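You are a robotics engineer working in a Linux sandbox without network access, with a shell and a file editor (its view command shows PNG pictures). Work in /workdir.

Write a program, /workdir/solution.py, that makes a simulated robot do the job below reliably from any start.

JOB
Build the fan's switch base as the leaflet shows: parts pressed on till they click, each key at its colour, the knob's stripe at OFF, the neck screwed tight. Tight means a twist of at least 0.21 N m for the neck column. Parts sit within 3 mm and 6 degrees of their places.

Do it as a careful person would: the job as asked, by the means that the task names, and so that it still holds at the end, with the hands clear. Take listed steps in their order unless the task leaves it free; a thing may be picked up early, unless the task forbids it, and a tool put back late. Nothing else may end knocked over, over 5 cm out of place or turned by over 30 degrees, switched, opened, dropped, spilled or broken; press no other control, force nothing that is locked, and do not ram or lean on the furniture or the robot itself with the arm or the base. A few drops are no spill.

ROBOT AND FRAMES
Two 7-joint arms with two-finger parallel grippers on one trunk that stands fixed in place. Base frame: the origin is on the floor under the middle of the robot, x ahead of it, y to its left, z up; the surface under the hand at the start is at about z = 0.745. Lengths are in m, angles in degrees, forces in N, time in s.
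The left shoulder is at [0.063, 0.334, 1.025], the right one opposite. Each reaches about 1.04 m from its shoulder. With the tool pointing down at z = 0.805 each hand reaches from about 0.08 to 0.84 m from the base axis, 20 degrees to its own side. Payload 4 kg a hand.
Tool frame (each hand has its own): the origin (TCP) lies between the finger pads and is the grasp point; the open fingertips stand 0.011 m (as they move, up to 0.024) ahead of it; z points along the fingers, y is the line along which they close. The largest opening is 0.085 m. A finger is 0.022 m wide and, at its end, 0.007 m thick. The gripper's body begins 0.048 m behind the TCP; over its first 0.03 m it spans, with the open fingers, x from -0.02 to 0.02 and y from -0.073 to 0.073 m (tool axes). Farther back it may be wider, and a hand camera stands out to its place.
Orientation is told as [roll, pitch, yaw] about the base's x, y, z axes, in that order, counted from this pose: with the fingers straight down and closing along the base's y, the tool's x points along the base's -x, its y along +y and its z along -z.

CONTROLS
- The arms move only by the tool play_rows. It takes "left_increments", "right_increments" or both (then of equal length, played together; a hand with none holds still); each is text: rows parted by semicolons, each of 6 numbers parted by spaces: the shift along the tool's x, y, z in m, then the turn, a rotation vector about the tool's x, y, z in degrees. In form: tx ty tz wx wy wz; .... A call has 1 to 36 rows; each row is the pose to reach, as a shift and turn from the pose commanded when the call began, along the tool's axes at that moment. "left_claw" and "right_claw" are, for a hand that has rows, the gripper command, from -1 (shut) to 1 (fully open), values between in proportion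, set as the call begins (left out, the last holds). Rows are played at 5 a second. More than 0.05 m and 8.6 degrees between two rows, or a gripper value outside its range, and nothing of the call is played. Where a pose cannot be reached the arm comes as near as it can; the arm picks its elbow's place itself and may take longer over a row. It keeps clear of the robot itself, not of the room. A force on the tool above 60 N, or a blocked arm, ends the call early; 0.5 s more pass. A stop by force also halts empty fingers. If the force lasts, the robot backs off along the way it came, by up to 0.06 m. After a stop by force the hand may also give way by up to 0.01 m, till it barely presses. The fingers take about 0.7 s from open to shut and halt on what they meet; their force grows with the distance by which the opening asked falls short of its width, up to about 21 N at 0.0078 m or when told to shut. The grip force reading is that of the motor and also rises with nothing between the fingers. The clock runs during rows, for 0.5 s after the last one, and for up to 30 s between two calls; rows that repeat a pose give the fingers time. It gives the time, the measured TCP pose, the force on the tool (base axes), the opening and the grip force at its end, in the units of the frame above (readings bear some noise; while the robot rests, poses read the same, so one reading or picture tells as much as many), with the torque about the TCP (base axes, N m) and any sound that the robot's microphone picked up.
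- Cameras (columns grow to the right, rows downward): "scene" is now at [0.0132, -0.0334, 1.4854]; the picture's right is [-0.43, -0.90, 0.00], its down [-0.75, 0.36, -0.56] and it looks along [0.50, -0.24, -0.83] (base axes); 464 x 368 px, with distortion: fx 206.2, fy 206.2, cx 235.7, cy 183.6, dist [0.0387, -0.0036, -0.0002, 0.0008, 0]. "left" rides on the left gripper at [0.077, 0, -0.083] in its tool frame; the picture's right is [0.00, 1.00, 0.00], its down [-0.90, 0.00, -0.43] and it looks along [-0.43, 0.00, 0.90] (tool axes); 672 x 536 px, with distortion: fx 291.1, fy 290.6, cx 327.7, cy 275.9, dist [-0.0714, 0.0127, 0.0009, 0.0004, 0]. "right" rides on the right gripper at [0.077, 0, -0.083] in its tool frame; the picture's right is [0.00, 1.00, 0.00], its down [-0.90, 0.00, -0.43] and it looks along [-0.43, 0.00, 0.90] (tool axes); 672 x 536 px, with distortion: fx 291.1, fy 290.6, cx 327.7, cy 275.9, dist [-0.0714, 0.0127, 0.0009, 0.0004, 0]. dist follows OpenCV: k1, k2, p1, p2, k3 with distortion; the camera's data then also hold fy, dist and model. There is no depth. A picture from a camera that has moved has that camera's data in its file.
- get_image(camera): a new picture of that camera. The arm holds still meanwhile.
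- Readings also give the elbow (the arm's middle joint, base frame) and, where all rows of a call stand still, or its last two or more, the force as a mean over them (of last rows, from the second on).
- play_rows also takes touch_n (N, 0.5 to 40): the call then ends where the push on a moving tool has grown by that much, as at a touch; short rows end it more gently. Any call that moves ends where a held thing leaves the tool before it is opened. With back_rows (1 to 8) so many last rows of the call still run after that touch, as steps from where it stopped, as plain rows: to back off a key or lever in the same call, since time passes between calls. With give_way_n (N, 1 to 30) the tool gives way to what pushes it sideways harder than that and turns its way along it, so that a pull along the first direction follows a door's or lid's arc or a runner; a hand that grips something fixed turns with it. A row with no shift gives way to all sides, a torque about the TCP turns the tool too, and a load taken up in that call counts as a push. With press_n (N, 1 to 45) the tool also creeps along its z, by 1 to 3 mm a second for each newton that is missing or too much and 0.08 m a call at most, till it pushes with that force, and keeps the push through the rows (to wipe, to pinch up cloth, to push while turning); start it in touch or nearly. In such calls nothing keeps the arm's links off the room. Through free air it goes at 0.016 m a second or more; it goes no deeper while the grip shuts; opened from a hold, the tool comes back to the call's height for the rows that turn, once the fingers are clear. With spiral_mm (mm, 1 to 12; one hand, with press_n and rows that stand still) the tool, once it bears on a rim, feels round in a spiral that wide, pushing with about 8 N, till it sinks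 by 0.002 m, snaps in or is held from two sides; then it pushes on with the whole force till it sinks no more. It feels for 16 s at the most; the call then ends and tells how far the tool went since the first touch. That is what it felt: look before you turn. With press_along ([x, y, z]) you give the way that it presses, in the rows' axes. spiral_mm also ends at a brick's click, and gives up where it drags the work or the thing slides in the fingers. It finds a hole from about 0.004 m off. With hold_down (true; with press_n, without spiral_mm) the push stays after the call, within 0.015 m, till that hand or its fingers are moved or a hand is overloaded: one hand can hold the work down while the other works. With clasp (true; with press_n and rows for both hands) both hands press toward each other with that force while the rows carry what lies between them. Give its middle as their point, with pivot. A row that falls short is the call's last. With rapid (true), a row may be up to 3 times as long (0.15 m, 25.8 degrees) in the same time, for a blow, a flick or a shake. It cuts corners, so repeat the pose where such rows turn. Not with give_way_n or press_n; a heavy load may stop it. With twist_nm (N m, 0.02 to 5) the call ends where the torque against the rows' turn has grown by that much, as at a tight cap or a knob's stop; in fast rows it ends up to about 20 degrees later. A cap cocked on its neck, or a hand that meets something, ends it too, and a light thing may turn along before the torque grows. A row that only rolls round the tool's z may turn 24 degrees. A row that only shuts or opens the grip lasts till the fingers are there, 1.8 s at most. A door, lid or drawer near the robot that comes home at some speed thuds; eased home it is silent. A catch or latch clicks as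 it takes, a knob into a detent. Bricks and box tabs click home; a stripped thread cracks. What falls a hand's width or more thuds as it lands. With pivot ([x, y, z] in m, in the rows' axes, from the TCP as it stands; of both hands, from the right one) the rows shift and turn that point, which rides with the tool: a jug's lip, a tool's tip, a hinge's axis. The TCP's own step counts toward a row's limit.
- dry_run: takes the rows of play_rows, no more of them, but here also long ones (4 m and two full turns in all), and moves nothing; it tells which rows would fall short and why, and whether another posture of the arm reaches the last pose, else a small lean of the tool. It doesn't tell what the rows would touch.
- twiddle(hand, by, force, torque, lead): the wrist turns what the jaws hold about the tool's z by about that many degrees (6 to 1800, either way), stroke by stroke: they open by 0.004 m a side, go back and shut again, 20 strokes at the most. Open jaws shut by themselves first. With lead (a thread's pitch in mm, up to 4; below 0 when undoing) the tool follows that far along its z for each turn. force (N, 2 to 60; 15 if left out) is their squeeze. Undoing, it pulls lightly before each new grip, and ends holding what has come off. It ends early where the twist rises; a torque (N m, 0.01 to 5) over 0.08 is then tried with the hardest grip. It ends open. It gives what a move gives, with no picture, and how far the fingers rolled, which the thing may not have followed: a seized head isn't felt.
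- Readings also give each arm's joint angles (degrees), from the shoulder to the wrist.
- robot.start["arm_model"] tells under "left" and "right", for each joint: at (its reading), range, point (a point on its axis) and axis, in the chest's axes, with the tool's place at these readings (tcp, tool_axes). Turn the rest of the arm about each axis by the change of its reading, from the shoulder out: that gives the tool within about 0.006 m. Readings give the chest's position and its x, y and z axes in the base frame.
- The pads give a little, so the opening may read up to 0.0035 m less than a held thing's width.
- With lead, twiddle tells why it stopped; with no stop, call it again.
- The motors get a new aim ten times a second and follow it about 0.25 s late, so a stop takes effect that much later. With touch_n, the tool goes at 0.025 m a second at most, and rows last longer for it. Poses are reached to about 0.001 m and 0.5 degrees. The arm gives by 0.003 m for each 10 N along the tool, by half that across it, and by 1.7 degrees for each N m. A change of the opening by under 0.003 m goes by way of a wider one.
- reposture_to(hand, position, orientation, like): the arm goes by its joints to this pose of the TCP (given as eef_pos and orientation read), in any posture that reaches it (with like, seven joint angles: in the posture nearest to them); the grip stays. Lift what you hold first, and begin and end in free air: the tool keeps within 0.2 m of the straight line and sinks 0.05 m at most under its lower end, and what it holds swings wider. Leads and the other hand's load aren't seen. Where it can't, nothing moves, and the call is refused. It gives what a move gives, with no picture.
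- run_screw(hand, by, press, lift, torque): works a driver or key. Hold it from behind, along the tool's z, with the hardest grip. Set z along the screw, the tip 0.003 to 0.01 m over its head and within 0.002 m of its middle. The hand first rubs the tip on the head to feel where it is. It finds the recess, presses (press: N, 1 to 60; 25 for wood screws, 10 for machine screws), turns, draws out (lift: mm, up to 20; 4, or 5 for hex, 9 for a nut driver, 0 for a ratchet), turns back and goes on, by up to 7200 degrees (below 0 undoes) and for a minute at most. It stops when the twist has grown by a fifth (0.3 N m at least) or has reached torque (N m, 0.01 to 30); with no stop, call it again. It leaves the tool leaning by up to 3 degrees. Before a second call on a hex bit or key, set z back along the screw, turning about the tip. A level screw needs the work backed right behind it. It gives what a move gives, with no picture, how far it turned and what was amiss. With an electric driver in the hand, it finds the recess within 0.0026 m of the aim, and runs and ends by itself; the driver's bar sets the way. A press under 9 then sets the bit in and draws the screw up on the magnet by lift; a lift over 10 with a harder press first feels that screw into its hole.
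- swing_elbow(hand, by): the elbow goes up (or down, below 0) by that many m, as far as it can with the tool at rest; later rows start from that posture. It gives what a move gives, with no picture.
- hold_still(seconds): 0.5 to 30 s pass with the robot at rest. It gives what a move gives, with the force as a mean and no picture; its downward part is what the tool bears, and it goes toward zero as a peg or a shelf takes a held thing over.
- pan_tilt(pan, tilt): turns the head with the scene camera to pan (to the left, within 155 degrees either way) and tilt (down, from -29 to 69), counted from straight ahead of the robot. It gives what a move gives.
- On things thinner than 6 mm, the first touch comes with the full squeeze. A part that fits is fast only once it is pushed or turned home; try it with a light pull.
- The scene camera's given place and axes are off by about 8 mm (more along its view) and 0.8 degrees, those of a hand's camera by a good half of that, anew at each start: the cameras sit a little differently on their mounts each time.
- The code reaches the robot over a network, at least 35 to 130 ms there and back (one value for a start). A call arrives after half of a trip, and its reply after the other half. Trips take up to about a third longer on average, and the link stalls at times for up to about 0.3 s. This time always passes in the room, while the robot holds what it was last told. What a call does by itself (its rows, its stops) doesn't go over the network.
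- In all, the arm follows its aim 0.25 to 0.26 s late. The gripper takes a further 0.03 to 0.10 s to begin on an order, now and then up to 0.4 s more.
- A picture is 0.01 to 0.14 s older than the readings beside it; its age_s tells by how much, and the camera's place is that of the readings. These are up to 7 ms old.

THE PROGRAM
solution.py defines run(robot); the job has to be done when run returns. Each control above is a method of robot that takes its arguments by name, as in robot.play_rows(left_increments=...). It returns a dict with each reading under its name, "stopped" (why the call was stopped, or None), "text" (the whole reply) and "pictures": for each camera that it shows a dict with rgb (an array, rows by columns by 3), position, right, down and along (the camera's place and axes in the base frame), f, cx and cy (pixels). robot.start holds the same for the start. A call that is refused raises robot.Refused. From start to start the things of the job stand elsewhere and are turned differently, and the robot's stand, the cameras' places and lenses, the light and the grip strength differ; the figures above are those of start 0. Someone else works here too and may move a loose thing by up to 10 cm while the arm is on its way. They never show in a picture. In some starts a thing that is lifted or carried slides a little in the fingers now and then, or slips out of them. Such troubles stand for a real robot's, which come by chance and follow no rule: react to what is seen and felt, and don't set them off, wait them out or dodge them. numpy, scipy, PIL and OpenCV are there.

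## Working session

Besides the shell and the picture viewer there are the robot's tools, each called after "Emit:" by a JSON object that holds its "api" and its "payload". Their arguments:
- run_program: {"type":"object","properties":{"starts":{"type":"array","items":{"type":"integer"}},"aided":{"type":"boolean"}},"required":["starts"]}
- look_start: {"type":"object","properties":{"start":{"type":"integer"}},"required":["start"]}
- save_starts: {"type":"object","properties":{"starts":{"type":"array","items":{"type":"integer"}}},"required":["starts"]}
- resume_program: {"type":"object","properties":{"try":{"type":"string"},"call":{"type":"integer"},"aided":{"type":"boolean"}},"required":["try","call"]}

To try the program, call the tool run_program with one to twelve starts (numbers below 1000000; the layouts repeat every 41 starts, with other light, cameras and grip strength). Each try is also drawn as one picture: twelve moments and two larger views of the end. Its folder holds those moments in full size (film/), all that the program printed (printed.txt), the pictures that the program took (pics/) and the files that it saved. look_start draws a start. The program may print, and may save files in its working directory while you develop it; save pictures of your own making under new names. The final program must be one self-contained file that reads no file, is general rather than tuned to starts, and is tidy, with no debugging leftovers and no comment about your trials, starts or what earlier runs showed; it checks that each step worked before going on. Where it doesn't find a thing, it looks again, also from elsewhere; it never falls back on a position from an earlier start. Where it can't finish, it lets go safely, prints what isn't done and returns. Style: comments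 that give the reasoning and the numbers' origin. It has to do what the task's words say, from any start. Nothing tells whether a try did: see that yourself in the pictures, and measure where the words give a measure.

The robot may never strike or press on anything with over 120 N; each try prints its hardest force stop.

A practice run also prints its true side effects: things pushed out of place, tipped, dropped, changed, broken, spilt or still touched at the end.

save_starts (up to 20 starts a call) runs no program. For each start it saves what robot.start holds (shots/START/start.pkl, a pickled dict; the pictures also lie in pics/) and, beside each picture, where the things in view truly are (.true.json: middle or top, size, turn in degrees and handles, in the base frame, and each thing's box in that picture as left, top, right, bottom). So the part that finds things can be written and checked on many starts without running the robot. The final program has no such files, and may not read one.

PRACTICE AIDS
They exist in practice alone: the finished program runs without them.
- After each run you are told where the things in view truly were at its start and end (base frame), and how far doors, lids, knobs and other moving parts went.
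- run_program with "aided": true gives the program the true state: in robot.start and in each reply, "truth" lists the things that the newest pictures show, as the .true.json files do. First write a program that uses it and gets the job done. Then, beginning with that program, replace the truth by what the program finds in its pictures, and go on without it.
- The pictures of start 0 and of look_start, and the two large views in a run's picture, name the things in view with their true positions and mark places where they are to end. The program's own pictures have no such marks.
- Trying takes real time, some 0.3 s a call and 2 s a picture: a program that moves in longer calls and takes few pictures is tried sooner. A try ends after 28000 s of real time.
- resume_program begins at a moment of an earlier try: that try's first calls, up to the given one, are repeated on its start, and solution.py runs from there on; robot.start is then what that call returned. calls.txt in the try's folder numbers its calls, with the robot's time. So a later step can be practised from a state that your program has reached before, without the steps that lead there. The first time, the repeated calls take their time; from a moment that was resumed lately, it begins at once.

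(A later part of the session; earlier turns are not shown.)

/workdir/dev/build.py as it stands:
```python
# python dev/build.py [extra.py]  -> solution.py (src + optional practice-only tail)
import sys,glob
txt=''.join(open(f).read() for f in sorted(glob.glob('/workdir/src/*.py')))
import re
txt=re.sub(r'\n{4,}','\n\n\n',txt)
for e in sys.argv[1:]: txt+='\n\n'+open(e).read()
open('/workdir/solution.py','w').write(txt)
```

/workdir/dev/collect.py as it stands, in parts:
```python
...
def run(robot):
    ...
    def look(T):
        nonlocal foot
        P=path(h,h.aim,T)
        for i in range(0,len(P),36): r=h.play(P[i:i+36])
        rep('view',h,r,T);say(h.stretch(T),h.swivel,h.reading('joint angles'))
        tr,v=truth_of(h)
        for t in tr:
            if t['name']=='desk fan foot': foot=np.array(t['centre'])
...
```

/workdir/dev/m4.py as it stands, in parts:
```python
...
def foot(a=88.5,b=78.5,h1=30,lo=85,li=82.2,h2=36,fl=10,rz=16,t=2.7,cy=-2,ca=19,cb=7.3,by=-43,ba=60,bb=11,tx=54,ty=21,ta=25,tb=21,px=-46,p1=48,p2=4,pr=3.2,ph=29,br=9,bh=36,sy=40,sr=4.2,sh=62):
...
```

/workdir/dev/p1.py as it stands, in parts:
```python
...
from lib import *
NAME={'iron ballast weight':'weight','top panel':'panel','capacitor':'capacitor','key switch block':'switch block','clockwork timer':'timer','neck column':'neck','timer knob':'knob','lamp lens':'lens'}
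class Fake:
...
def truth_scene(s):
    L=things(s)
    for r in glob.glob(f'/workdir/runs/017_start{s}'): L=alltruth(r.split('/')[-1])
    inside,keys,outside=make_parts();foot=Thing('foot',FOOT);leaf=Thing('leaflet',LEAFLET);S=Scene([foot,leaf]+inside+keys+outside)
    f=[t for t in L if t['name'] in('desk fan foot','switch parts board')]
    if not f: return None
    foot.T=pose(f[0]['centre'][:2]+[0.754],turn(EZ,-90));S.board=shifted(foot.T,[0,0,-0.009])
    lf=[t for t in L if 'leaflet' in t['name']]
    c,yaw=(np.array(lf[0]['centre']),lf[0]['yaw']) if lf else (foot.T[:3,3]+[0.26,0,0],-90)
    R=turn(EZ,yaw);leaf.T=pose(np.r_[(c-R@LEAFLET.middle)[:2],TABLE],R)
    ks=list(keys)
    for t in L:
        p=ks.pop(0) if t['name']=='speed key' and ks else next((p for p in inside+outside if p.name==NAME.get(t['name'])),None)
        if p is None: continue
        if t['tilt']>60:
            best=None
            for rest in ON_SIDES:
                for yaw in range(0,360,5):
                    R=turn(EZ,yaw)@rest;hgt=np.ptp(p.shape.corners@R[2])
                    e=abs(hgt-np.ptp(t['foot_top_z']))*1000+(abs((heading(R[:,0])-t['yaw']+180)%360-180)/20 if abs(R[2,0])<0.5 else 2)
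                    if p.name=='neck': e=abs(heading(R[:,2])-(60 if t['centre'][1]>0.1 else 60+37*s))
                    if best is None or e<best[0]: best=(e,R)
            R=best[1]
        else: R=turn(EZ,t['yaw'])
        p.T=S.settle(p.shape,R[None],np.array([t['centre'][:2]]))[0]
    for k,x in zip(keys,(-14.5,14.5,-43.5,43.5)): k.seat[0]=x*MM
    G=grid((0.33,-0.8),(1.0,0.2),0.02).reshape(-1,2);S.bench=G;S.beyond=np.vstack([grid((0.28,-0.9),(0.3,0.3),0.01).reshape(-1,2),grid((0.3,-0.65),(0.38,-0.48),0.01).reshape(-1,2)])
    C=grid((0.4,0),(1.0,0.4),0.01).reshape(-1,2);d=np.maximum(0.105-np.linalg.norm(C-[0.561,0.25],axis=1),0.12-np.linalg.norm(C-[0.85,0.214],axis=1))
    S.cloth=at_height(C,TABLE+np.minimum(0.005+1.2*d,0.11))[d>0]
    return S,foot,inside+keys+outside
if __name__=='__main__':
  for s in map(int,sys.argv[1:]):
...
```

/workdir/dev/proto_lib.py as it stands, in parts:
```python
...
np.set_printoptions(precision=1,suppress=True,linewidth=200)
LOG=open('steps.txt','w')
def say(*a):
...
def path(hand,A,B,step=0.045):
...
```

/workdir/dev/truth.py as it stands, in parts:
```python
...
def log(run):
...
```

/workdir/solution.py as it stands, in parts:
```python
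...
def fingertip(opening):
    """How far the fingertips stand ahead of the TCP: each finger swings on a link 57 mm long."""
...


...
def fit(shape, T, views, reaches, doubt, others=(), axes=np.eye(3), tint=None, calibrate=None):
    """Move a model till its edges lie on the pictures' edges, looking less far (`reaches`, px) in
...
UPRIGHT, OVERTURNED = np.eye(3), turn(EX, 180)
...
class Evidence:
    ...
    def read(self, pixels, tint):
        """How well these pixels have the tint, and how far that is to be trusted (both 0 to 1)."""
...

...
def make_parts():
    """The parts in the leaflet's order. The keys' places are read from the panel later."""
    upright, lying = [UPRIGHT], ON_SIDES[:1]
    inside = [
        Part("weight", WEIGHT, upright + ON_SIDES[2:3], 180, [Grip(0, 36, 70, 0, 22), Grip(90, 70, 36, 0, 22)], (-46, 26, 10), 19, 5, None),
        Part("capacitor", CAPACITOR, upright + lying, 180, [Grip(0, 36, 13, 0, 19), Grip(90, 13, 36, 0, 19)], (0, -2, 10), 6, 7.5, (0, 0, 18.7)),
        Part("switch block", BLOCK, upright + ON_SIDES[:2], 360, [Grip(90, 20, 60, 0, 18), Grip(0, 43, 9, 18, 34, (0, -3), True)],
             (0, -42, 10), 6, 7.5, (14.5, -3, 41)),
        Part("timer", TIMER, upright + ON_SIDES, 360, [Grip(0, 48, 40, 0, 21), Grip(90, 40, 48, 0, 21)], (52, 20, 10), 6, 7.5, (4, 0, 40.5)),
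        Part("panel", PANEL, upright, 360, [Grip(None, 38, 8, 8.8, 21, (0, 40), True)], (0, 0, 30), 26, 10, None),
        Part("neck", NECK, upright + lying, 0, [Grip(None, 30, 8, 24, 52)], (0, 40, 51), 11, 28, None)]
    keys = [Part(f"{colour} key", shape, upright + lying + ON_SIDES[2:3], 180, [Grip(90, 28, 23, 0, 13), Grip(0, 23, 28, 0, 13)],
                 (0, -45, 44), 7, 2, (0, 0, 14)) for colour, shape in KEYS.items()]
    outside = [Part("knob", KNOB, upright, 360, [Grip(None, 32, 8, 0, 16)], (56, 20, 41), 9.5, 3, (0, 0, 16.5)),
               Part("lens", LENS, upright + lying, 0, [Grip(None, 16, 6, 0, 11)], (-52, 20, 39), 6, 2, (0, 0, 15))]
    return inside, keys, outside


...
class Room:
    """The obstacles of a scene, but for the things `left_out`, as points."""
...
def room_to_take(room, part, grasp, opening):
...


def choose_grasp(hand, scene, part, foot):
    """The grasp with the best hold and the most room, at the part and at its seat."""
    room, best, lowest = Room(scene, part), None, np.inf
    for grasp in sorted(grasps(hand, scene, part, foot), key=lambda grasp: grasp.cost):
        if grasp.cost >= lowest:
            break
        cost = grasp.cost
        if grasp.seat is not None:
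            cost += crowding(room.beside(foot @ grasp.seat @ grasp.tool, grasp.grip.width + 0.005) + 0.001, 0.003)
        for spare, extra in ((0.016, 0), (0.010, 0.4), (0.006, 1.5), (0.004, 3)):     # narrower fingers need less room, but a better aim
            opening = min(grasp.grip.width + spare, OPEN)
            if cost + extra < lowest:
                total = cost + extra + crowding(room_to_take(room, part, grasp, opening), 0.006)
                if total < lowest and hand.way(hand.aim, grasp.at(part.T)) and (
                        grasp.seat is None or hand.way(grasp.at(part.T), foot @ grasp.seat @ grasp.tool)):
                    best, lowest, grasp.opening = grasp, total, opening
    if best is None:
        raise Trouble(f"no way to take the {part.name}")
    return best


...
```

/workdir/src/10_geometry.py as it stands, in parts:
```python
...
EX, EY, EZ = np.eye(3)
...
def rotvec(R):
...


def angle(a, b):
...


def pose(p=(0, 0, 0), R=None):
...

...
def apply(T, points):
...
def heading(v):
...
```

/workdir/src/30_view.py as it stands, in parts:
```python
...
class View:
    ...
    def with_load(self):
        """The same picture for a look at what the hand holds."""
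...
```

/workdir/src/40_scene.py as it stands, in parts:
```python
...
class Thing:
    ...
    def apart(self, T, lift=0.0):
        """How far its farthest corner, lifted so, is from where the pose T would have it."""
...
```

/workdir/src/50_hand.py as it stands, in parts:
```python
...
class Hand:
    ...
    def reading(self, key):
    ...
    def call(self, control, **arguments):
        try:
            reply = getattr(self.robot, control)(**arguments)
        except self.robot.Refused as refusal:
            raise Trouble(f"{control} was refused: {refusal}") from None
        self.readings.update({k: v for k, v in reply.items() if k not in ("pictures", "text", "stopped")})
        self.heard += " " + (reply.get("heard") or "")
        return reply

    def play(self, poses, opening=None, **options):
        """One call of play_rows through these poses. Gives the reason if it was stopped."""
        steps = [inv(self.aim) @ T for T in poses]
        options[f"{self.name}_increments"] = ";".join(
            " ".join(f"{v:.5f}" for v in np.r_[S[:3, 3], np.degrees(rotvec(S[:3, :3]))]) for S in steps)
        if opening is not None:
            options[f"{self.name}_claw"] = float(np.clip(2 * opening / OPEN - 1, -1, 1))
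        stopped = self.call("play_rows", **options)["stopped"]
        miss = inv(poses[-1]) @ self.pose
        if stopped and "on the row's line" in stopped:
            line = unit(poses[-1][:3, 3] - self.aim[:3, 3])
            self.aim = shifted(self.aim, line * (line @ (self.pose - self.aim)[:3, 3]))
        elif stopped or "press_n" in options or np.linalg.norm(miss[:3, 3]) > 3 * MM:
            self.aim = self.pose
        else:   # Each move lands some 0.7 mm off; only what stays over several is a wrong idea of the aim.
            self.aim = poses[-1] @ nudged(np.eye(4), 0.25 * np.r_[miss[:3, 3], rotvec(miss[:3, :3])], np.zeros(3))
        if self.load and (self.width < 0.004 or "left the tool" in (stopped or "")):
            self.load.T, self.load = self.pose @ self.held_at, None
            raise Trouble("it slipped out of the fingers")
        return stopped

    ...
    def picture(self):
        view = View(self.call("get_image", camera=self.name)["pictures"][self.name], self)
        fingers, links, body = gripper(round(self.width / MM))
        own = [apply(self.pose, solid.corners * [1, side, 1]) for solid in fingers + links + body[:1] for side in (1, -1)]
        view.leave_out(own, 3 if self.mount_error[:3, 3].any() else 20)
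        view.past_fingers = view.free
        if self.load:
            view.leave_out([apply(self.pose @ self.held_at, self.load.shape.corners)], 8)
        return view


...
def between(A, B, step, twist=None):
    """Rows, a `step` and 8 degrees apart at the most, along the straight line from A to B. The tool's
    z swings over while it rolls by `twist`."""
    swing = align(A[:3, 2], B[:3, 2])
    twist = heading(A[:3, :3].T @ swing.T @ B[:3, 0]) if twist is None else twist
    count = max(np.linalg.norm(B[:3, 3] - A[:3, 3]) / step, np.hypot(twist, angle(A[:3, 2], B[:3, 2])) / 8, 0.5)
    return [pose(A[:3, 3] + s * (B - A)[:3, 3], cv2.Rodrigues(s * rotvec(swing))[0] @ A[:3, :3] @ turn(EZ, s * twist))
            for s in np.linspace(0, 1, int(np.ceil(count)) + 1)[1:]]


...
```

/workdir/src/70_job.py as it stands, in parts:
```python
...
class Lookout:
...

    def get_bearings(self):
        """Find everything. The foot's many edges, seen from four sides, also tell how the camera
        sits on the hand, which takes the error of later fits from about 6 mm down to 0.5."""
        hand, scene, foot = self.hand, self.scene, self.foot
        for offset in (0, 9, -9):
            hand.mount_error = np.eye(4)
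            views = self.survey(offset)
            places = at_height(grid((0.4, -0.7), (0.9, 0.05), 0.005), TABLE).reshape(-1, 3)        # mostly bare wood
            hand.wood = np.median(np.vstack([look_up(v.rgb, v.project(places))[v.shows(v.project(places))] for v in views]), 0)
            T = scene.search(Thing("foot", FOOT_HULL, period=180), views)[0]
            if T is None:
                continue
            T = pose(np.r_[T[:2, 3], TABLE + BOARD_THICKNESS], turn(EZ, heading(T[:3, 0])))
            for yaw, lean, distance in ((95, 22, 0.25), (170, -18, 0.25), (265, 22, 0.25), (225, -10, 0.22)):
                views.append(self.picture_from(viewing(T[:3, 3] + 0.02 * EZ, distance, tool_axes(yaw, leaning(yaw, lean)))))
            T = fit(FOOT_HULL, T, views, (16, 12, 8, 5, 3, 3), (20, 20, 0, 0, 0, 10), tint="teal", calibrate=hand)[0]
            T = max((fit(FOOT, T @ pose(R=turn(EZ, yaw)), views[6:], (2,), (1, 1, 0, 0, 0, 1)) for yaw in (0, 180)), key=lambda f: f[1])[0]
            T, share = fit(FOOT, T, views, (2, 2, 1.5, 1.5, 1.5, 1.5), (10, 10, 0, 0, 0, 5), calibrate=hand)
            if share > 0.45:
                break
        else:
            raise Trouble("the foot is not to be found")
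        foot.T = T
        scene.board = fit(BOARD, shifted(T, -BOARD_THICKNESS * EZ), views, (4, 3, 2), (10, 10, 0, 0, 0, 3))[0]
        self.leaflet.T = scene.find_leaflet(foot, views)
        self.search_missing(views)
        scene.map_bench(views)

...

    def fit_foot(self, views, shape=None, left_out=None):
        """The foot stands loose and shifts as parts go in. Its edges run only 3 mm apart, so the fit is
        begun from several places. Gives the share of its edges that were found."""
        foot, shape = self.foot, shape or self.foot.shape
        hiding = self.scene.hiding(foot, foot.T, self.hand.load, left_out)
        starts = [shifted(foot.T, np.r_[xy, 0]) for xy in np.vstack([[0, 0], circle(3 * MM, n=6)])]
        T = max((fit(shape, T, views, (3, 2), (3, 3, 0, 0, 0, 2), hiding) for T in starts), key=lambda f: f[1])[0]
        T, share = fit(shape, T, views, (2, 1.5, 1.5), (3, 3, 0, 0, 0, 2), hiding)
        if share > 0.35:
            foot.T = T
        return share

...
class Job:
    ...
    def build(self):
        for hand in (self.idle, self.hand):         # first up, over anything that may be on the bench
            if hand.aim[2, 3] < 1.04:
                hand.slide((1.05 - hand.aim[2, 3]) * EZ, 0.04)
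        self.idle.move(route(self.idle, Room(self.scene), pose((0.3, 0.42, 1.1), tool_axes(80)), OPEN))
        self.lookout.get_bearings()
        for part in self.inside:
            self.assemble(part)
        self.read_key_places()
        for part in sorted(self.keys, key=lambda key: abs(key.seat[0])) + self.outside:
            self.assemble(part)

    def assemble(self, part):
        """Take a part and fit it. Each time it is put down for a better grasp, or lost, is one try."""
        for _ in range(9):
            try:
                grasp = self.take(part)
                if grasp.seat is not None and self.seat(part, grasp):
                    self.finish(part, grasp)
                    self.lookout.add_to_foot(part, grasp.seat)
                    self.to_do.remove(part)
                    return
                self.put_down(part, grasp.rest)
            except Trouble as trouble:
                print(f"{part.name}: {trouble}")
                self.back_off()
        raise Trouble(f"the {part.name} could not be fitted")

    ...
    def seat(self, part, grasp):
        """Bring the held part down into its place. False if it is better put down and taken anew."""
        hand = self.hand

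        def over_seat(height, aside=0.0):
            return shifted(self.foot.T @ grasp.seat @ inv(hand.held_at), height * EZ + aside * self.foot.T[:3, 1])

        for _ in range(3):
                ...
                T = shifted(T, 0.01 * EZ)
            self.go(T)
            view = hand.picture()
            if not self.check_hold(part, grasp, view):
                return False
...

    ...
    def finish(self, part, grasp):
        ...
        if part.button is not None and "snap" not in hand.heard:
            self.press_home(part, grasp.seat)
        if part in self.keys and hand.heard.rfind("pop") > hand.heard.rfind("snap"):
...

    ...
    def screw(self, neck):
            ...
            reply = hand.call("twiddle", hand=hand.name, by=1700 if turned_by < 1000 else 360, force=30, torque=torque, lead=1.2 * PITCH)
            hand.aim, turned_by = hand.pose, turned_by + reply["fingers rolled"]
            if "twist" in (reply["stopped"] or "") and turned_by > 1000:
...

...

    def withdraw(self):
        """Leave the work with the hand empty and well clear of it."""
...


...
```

```bash
cd /workdir; sed -i 's/int(np.ceil(count)) + 1/int(np.ceil(count - 0.01)) + 1/' src/10_geometry.py src/50_hand.py; cat > dev/tail.py <<'E'
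# ---------------- practice only: logging ----------------
import pickle as _pk, time as _time, traceback as _tb
np.set_printoptions(precision=1,suppress=True,linewidth=250)
class _Rec:
    def __init__(s,robot):
        s.r=robot;s.Refused=robot.Refused;s.start=robot.start;s.f=open('log.pkl','wb');s.keep('start',{},robot.start,0)
    def keep(s,n,k,r,t):
        r=dict(r);r['pictures']={c:{a:b for a,b in p.items() if a!='rgb'} for c,p in r.get('pictures',{}).items()};r.pop('text',0)
        _pk.dump((n,k,r,t),s.f);s.f.flush()
    def __getattr__(s,n):
        def call(**k):
            t=_time.time()
            try: out=getattr(s.r,n)(**k)
            except s.Refused as e: s.keep(n,k,{'refused':str(e)},0);raise
            s.keep(n,k,out,_time.time()-t);return out
        return call
_S=dict(f=None,n=0,clock=0,truth={},job=None,pic=0)
_NAME={'iron ballast weight':'weight','top panel':'panel','key switch block':'switch block','clockwork timer':'timer','neck column':'neck','timer knob':'knob','lamp lens':'lens','desk fan foot':'foot'}
def _say(*a): print(f"{_S['n']:3d} {_S['clock']:5.0f}",*a,file=_S['f'],flush=True)
def _vs(th,T=None):
    T=th.T if T is None else T
    if T is None: return 'None'
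    m=apply(T,th.shape.middle);txt=f"at {m*1000} yaw {heading(T[:3,0]):.1f} tilt {angle(T[:3,2],EZ):.0f}"
    L=[t for t in _S['truth'] if _NAME.get(t['name'],t['name'])==th.name or (t['name']=='speed key' and th.name.endswith(' key'))]
    if L:
        t=min(L,key=lambda t:np.linalg.norm(t['centre']-m));p=th.period or 1e-9
        e=(m-t['centre'])*1000
        if th.name=='foot': e=(T[:3,3]-[*t['centre'][:2],t['foot_top_z'][0]])*1000
        txt+=f" | ERR {e} dyaw {(heading(T[:3,0])-t['yaw']+p/2)%p-p/2:.1f} true tilt {t['tilt']}"
    return txt
def _wrap(owner,name,after=None,before=None):
    g=globals();f=g[name] if owner is None else getattr(owner,name)
    def w(*a,**k):
        if before: _say(before(*a,**k))
        t=_time.process_time();r=f(*a,**k);t=_time.process_time()-t
        if after:
            x=after(r,*a,**k)
            if x: _say(x+(f' ({t:.1f}s)' if t>1.5 else ''))
        return r
    if owner is None: g[name]=w
    else: setattr(owner,name,w)
def _call(r,h,control,**k):
    _S['n']+=1;_S['clock']=r.get('clock',_S['clock'])
    if 'truth' in r and control=='get_image': _S['truth']=r['truth']
    if control=='get_image': _S['pic']+=1;return f"  picture {_S['pic']}"
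    o={a:b for a,b in k.items() if 'incre' not in a and a!='hand'};rows=k.get(h.name+'_increments','').count(';')+1
    st=(r.get('stopped') or '');st='TOUCH '+st[11:17] if 'as was asked' in st else st[:110]
    ex={a:r[a] for a in ('heard','fingers rolled') if r.get(a)}
    J=h.reading('joint angles')
    return f"  {control[:5]} x{rows} {o or ''} p={h.pose[:3,3]*1000} F={h.reading('force')} w={h.width*1000:.1f} q6,7={J[5]:.0f},{J[6]:.0f} sw={h.swivel:.0f} {st} {ex or ''}".replace('right_claw','claw')
_wrap(Hand,'call',_call)
_wrap(Scene,'search',lambda r,s,th,v,near=None,within=0:f"    search {th.name} n={len(v)} w={within} -> {r[1]:.2f} {_vs(th,r[0]) if r[0] is not None else None}")
_wrap(Lookout,'spot',lambda r,s,p,v:f"   spot {p.name} same={r} {_vs(p)}")
_wrap(Lookout,'fit_foot',lambda r,s,*a:f"   foot share {r:.2f} {_vs(s.foot)}")
_wrap(Lookout,'get_bearings',lambda r,s:f"bearings mount {s.hand.mount_error[:3,3]*1000} {np.degrees(rotvec(s.hand.mount_error[:3,:3]))} wood {s.hand.wood} foot {_vs(s.foot)} leaflet {s.leaflet.T is not None} cloth {len(s.scene.cloth)} bench {len(s.scene.bench)}")
_wrap(None,'choose_grasp',lambda g,h,s,p,f:f"   grasp {'SEAT' if g.seat is not None else 'UP' if g.rest is UPRIGHT else 'LYING'} w={g.grip.width*1000:.0f} open={g.opening*1000:.0f} lean={angle(g.tool[:3,2],-EZ):.0f} skew={g.skew} cost={g.cost:.1f} tip={(g.tool[:3,3]+fingertip(g.grip.width)*g.tool[:3,2])*1000} room={1000*room_to_take(Room(s,p),p,g,g.opening):.1f}")
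_wrap(Job,'assemble',before=lambda j,p:f"=== {p.name}")
for _n in ('take','put_down','seat','finish','back_off','press_home','screw','withdraw','read_key_places'): _wrap(Job,_n,before=lambda *a,_n=_n:f" -- {_n}")
def _hold(r,j,p,g,v):
    h=j.hand;m=h.held_at@g.tool;T=h.pose@h.held_at
    return f"   hold ok={r} moved {m[:3,3]*1000} {np.degrees(rotvec(m[:3,:3]))} share {fit(p.shape,T,[v.with_load()],(1.5,),(0,)*6)[1]:.2f} {_vs(p,T)}"
_wrap(Job,'check_hold',_hold)
_wrap(Job,'sink',lambda r,j,p,o:f"   sink {r} off {(j.hand.pose[:3,3]-o(0)[:3,3])*1000}")
_wrap(Job,'push',lambda r,j,f:f"   push {r}")
_wrap(Job,'inspect',lambda r,j,p,s:f"   inspect ok apart {1000*p.apart(j.foot.T@s):.1f} {_vs(p)}")
_print=print
def print(*a,**k):
    if 'file' not in k: _say('!!!',*a);a=[str(x)[:150] for x in a]
    _print(*a,**k)
_run=run
def run(robot):
    _S['f']=open('steps.txt','w')
    try: _run(robot if hasattr(type(robot),'replay') else _Rec(robot))
    except Exception: _say(_tb.format_exc());raise
E
cat > dev/replay.py <<'E'
# offline replay of a logged run through the current src:  python replay.py RUN [stop_at_call]
import sys,os,glob,pickle,cv2,numpy as np
from truth import log
def full_log(run):
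    L=log(run);P=[f for f in sorted(glob.glob(f'/workdir/runs/{run}/pics/*.png'),key=lambda f:int(os.path.basename(f).split('_')[0])) if not os.path.basename(f).startswith('000')];i=0
    for n,k,r,t in L[1:]:
        for p in r.get('pictures',{}).values():
            if i<len(P): p['file']=P[i];i+=1
    return L
class End(BaseException): pass
class Replay:
    replay=True
    class Refused(Exception): pass
    def __init__(s,run,stop=10**9): s.L=full_log(run);s.start=s.L[0][2];s.i=0;s.stop=stop
    def __getattr__(s,n):
        def call(**k):
            s.i+=1
            if s.i>=len(s.L) or s.i>s.stop: raise End('end')
            m,kk,r,t=s.L[s.i]
            if m!=n: raise End(f'diverged at {s.i}: {n} vs {m}')
            if 'refused' in r: raise s.Refused(r['refused'])
            r=dict(r);r['pictures']={c:dict(p,rgb=cv2.imread(p['file'])[...,::-1]) for c,p in r['pictures'].items()}
            return r
        return call
def load(own=None):
    g={}
    if own: exec(compile(open(f'/workdir/runs/{own}/solution.py').read(),f'/workdir/runs/{own}/solution.py','exec'),g);return g
    for f in sorted(glob.glob('/workdir/src/*.py'))+['/workdir/dev/tail.py']: exec(compile(open(f).read(),f,'exec'),g)
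    return g
def replay(run,stop=10**9,own=False,hook=None):
    """gives (globals, job, the frames' locals at the stop)"""
    g=load(run if own else None);os.makedirs(f'/tmp/rp/{run}',exist_ok=True);g['_S']['f']=open(f'/tmp/rp/{run}/steps.txt','w')
    if hook: hook(g)
    job=g['Job'](Replay(run,stop));loc={}
    try: job.build()
    except (End,Exception) as e:
        tb=e.__traceback__;print('stopped:',repr(e))
        if not isinstance(e,(End,g['Trouble'])): import traceback;traceback.print_exc()
        while tb: loc[tb.tb_frame.f_code.co_name]=tb.tb_frame.f_locals;tb=tb.tb_next
    return g,job,loc
if __name__=='__main__': replay(sys.argv[1],int(sys.argv[2]) if sys.argv[2:] else 10**9)
E
python dev/build.py dev/tail.py; python -c "import ast;ast.parse(open('solution.py').read())"
```

```text
(no output)
```

Emit:
{"api": "run_program", "payload": {"starts": [39,37,33], "aided": true}}

```text
start 39: the program ran to its end; ended at 211 s after 113 calls; force stops 0; side effects: none; picture: runs/019_start39/film.png
truly, at the start (base frame, m): iron ballast weight middle [0.574, -0.141, 0.765], turned -40.0 degrees; top panel middle [0.661, -0.495, 0.764], turned -90.0 degrees; capacitor middle [0.651, 0.143, 0.757], turned -50.0 degrees; key switch block middle [0.558, 0.02, 0.774], turned -162.0 degrees; clockwork timer middle [0.549, -0.059, 0.774], turned 21.0 degrees; neck column middle [0.404, -0.006, 0.787], turned 168.0 degrees; speed key middle [0.491, -0.518, 0.761], turned 164.0 degrees; speed key middle [0.496, -0.405, 0.761], turned 48.0 degrees; speed key middle [0.626, -0.609, 0.761], turned -83.0 degrees; speed key middle [0.552, -0.477, 0.761], turned 73.0 degrees; timer knob middle [0.713, -0.055, 0.762], turned -132.0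 degrees; lamp lens middle [0.442, -0.104, 0.752], turned -24.0 degrees; yellow t-shirt middle [0.561, 0.258, 0.777], its own corners (two of the hem, then the upper outer ends) [[0.54, 0.315, 0.746], [0.587, 0.265, 0.746], [0.551, 0.152, 0.749], [0.525, 0.23, 0.746]], the middle of its top edge [0.528, 0.243, 0.804], 18% lying open; desk fan foot middle [0.613, -0.28, 0.785], turned -90.0 degrees; switch parts board middle [0.613, -0.28, 0.749], turned -90.0 degrees
truly, at the end (base frame, m): iron ballast weight middle [0.639, -0.234, 0.775], turned -90.0 degrees; top panel middle [0.661, -0.495, 0.764], turned -90.0 degrees; capacitor middle [0.404, 0.166, 0.751], turned -135.0 degrees; key switch block middle [0.558, 0.02, 0.774], turned -162.0 degrees; clockwork timer middle [0.549, -0.059, 0.774], turned 21.0 degrees; neck column middle [0.404, -0.006, 0.787], turned 168.0 degrees; speed key middle [0.491, -0.518, 0.761], turned 164.0 degrees; speed key middle [0.496, -0.405, 0.761], turned 48.0 degrees; speed key middle [0.626, -0.609, 0.761], turned -83.0 degrees; speed key middle [0.552, -0.477, 0.761], turned 73.0 degrees; timer knob middle [0.713, -0.055, 0.762], turned -132.0 degrees; lamp lens middle [0.442, -0.104, 0.752], turned -24.0 degrees; desk fan foot middle [0.613, -0.28, 0.785], turned -90.0 degrees; switch parts board middle [0.613, -0.28, 0.749], turned -90.0 degrees; yellow t-shirt middle [0.561, 0.258, 0.777], its own corners (two of the hem, then the upper outer ends) [[0.54, 0.315, 0.746], [0.587, 0.265, 0.746], [0.551, 0.152, 0.749], [0.525, 0.23, 0.746]], the middle of its top edge [0.528, 0.243, 0.804], 18% lying open
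capacitor: it is no longer where it was
capacitor: it is no longer where it was
capacitor: it is no longer where it was
capacitor: it is no longer where it was
capacitor: it is no longer where it was
Stopped: the capacitor could not be fitted.
Not fitted: capacitor, switch block, timer, panel, neck, red key, white key, yellow key, blue key, knob, lens.

start 37: the program ran to its end; ended at 236 s after 126 calls; force stops 0; side effects: none; picture: runs/019_start37/film.png
truly, at the start (base frame, m): iron ballast weight middle [0.424, -0.173, 0.756], turned -3.0 degrees; top panel middle [0.661, -0.495, 0.764], turned -90.0 degrees; capacitor middle [0.752, 0.048, 0.766], turned -49.0 degrees; key switch block middle [0.708, -0.059, 0.774], turned -130.0 degrees; clockwork timer middle [0.517, 0.072, 0.774], turned 137.0 degrees; neck column middle [0.681, 0.042, 0.796], turned 109.0 degrees; speed key middle [0.505, -0.528, 0.761], turned -180.0 degrees; speed key middle [0.445, -0.406, 0.752], turned -159.0 degrees; speed key middle [0.383, -0.638, 0.752], turned -41.0 degrees; speed key middle [0.547, -0.414, 0.761], turned 47.0 degrees; timer knob middle [0.733, -0.15, 0.762], turned 29.0 degrees; lamp lens middle [0.562, -0.063, 0.761], turned 174.0 degrees; desk fan foot middle [0.613, -0.28, 0.785], turned -90.0 degrees; switch parts board middle [0.613, -0.28, 0.749], turned -90.0 degrees; yellow t-shirt middle [0.561, 0.258, 0.777], its own corners (two of the hem, then the upper outer ends) [[0.54, 0.315, 0.746], [0.587, 0.265, 0.746], [0.551, 0.152, 0.749], [0.525, 0.23, 0.746]], the middle of its top edge [0.528, 0.243, 0.804], 18% lying open
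truly, at the end (base frame, m): iron ballast weight middle [0.639, -0.234, 0.775], turned -90.0 degrees; top panel middle [0.661, -0.495, 0.764], turned -90.0 degrees; capacitor middle [0.752, 0.048, 0.766], turned -49.0 degrees; key switch block middle [0.708, -0.059, 0.774], turned -130.0 degrees; clockwork timer middle [0.517, 0.072, 0.774], turned 137.0 degrees; neck column middle [0.681, 0.042, 0.796], turned 109.0 degrees; speed key middle [0.505, -0.528, 0.761], turned -180.0 degrees; speed key middle [0.445, -0.406, 0.752], turned -159.0 degrees; speed key middle [0.383, -0.638, 0.752], turned -41.0 degrees; speed key middle [0.547, -0.414, 0.761], turned 47.0 degrees; timer knob middle [0.733, -0.15, 0.762], turned 29.0 degrees; lamp lens middle [0.562, -0.063, 0.761], turned 174.0 degrees; desk fan foot middle [0.613, -0.28, 0.785], turned -90.0 degrees; switch parts board middle [0.613, -0.28, 0.749], turned -90.0 degrees; yellow t-shirt middle [0.561, 0.258, 0.777], its own corners (two of the hem, then the upper outer ends) [[0.54, 0.315, 0.746], [0.587, 0.265, 0.746], [0.551, 0.152, 0.749], [0.525, 0.23, 0.746]], the middle of its top edge [0.528, 0.243, 0.804], 18% lying open
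capacitor: it is no longer where it was
capacitor: it is no longer where it was
capacitor: it is no longer where it was
capacitor: it is no longer where it was
capacitor: it is no longer where it was
capacitor: it is no longer where it was
capacitor: it is no longer where it was
capacitor: the fingers met something on their way down
capacitor: it is no longer where it was
Stopped: the capacitor could not be fitted.
Not fitted: capacitor, switch block, timer, panel, neck, red key, white key, yellow key, blue key, knob, lens.

start 33: the program ran to its end; ended at 596 s after 252 calls; force stops 0; side effects: none; picture: runs/019_start33/film.png
truly, at the start (base frame, m): iron ballast weight middle [0.484, -0.232, 0.765], turned 174.0 degrees; top panel middle [0.661, -0.495, 0.764], turned -90.0 degrees; capacitor middle [0.719, -0.303, 0.766], turned 89.0 degrees; key switch block middle [0.542, 0.06, 0.774], turned -113.0 degrees; clockwork timer middle [0.606, -0.137, 0.774], turned -87.0 degrees; neck column middle [0.579, -0.068, 0.796], turned 146.0 degrees; speed key middle [0.556, -0.615, 0.761], turned -111.0 degrees; speed key middle [0.38, -0.408, 0.752], turned 15.0 degrees; speed key middle [0.435, -0.673, 0.752], turned -48.0 degrees; speed key middle [0.532, -0.507, 0.761], turned 29.0 degrees; timer knob middle [0.724, -0.212, 0.762], turned -17.0 degrees; lamp lens middle [0.724, -0.098, 0.761], turned 8.0 degrees; desk fan foot middle [0.613, -0.28, 0.785], turned -90.0 degrees; switch parts board middle [0.613, -0.28, 0.749], turned -90.0 degrees; yellow t-shirt middle [0.561, 0.258, 0.777], its own corners (two of the hem, then the upper outer ends) [[0.54, 0.315, 0.746], [0.587, 0.265, 0.746], [0.551, 0.152, 0.749], [0.525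, 0.23, 0.746]], the middle of its top edge [0.528, 0.243, 0.804], 18% lying open
truly, at the end (base frame, m): iron ballast weight middle [0.639, -0.234, 0.775], turned 90.0 degrees; top panel middle [0.613, -0.28, 0.794], turned -90.0 degrees; key switch block middle [0.571, -0.28, 0.785], turned -90.0 degrees; clockwork timer middle [0.634, -0.332, 0.786], turned -90.0 degrees; neck column middle [0.653, -0.28, 0.847], turned 104.0 degrees; speed key middle [0.568, -0.236, 0.806], turned -90.0 degrees; speed key middle [0.568, -0.265, 0.805], turned 89.0 degrees; speed key middle [0.568, -0.294, 0.805], turned -90.0 degrees; speed key middle [0.532, -0.507, 0.761], turned 29.0 degrees; timer knob middle [0.724, -0.212, 0.762], turned -17.0 degrees; lamp lens middle [0.724, -0.098, 0.761], turned 8.0 degrees; desk fan foot middle [0.613, -0.28, 0.785], turned -90.0 degrees; switch parts board middle [0.613, -0.28, 0.749], turned -90.0 degrees; yellow t-shirt middle [0.561, 0.258, 0.777], its own corners (two of the hem, then the upper outer ends) [[0.54, 0.315, 0.746], [0.587, 0.265, 0.746], [0.551, 0.152, 0.749], [0.525, 0.23, 0.746]], the middle of its top edge [0.528, 0.243, 0.804], 18% lying open
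weight: it slipped out of the fingers
capacitor: it is no longer where it was
capacitor: it is no longer where it was
red key: it does not click
red key: no place to look from
red key: no place to look from
red key: no place to look from
red key: no place to look from
red key: no place to look from
red key: no place to look from
red key: no place to look from
red key: no place to look from
Stopped: the red key could not be fitted.
Not fitted: red key, blue key, knob, lens.
```

```bash
cd /workdir; ls; wc -l src/*; ls runs | tail -20
```

```text
dev
pics
runs
shots
solution.py
src
start0
    9 src/00_head.py
  257 src/10_geometry.py
   91 src/20_models.py
  168 src/30_view.py
  270 src/40_scene.py
   54 src/45_parts.py
  195 src/50_hand.py
  246 src/60_plan.py
  424 src/70_job.py
 1714 total
013_start34
014_start34
015_start34
016_start34
017_start11
017_start12
017_start13
017_start16
017_start20
017_start22
017_start25
017_start26
017_start30
017_start31
017_start7
017_start9
018_start0
019_start33
019_start37
019_start39
```

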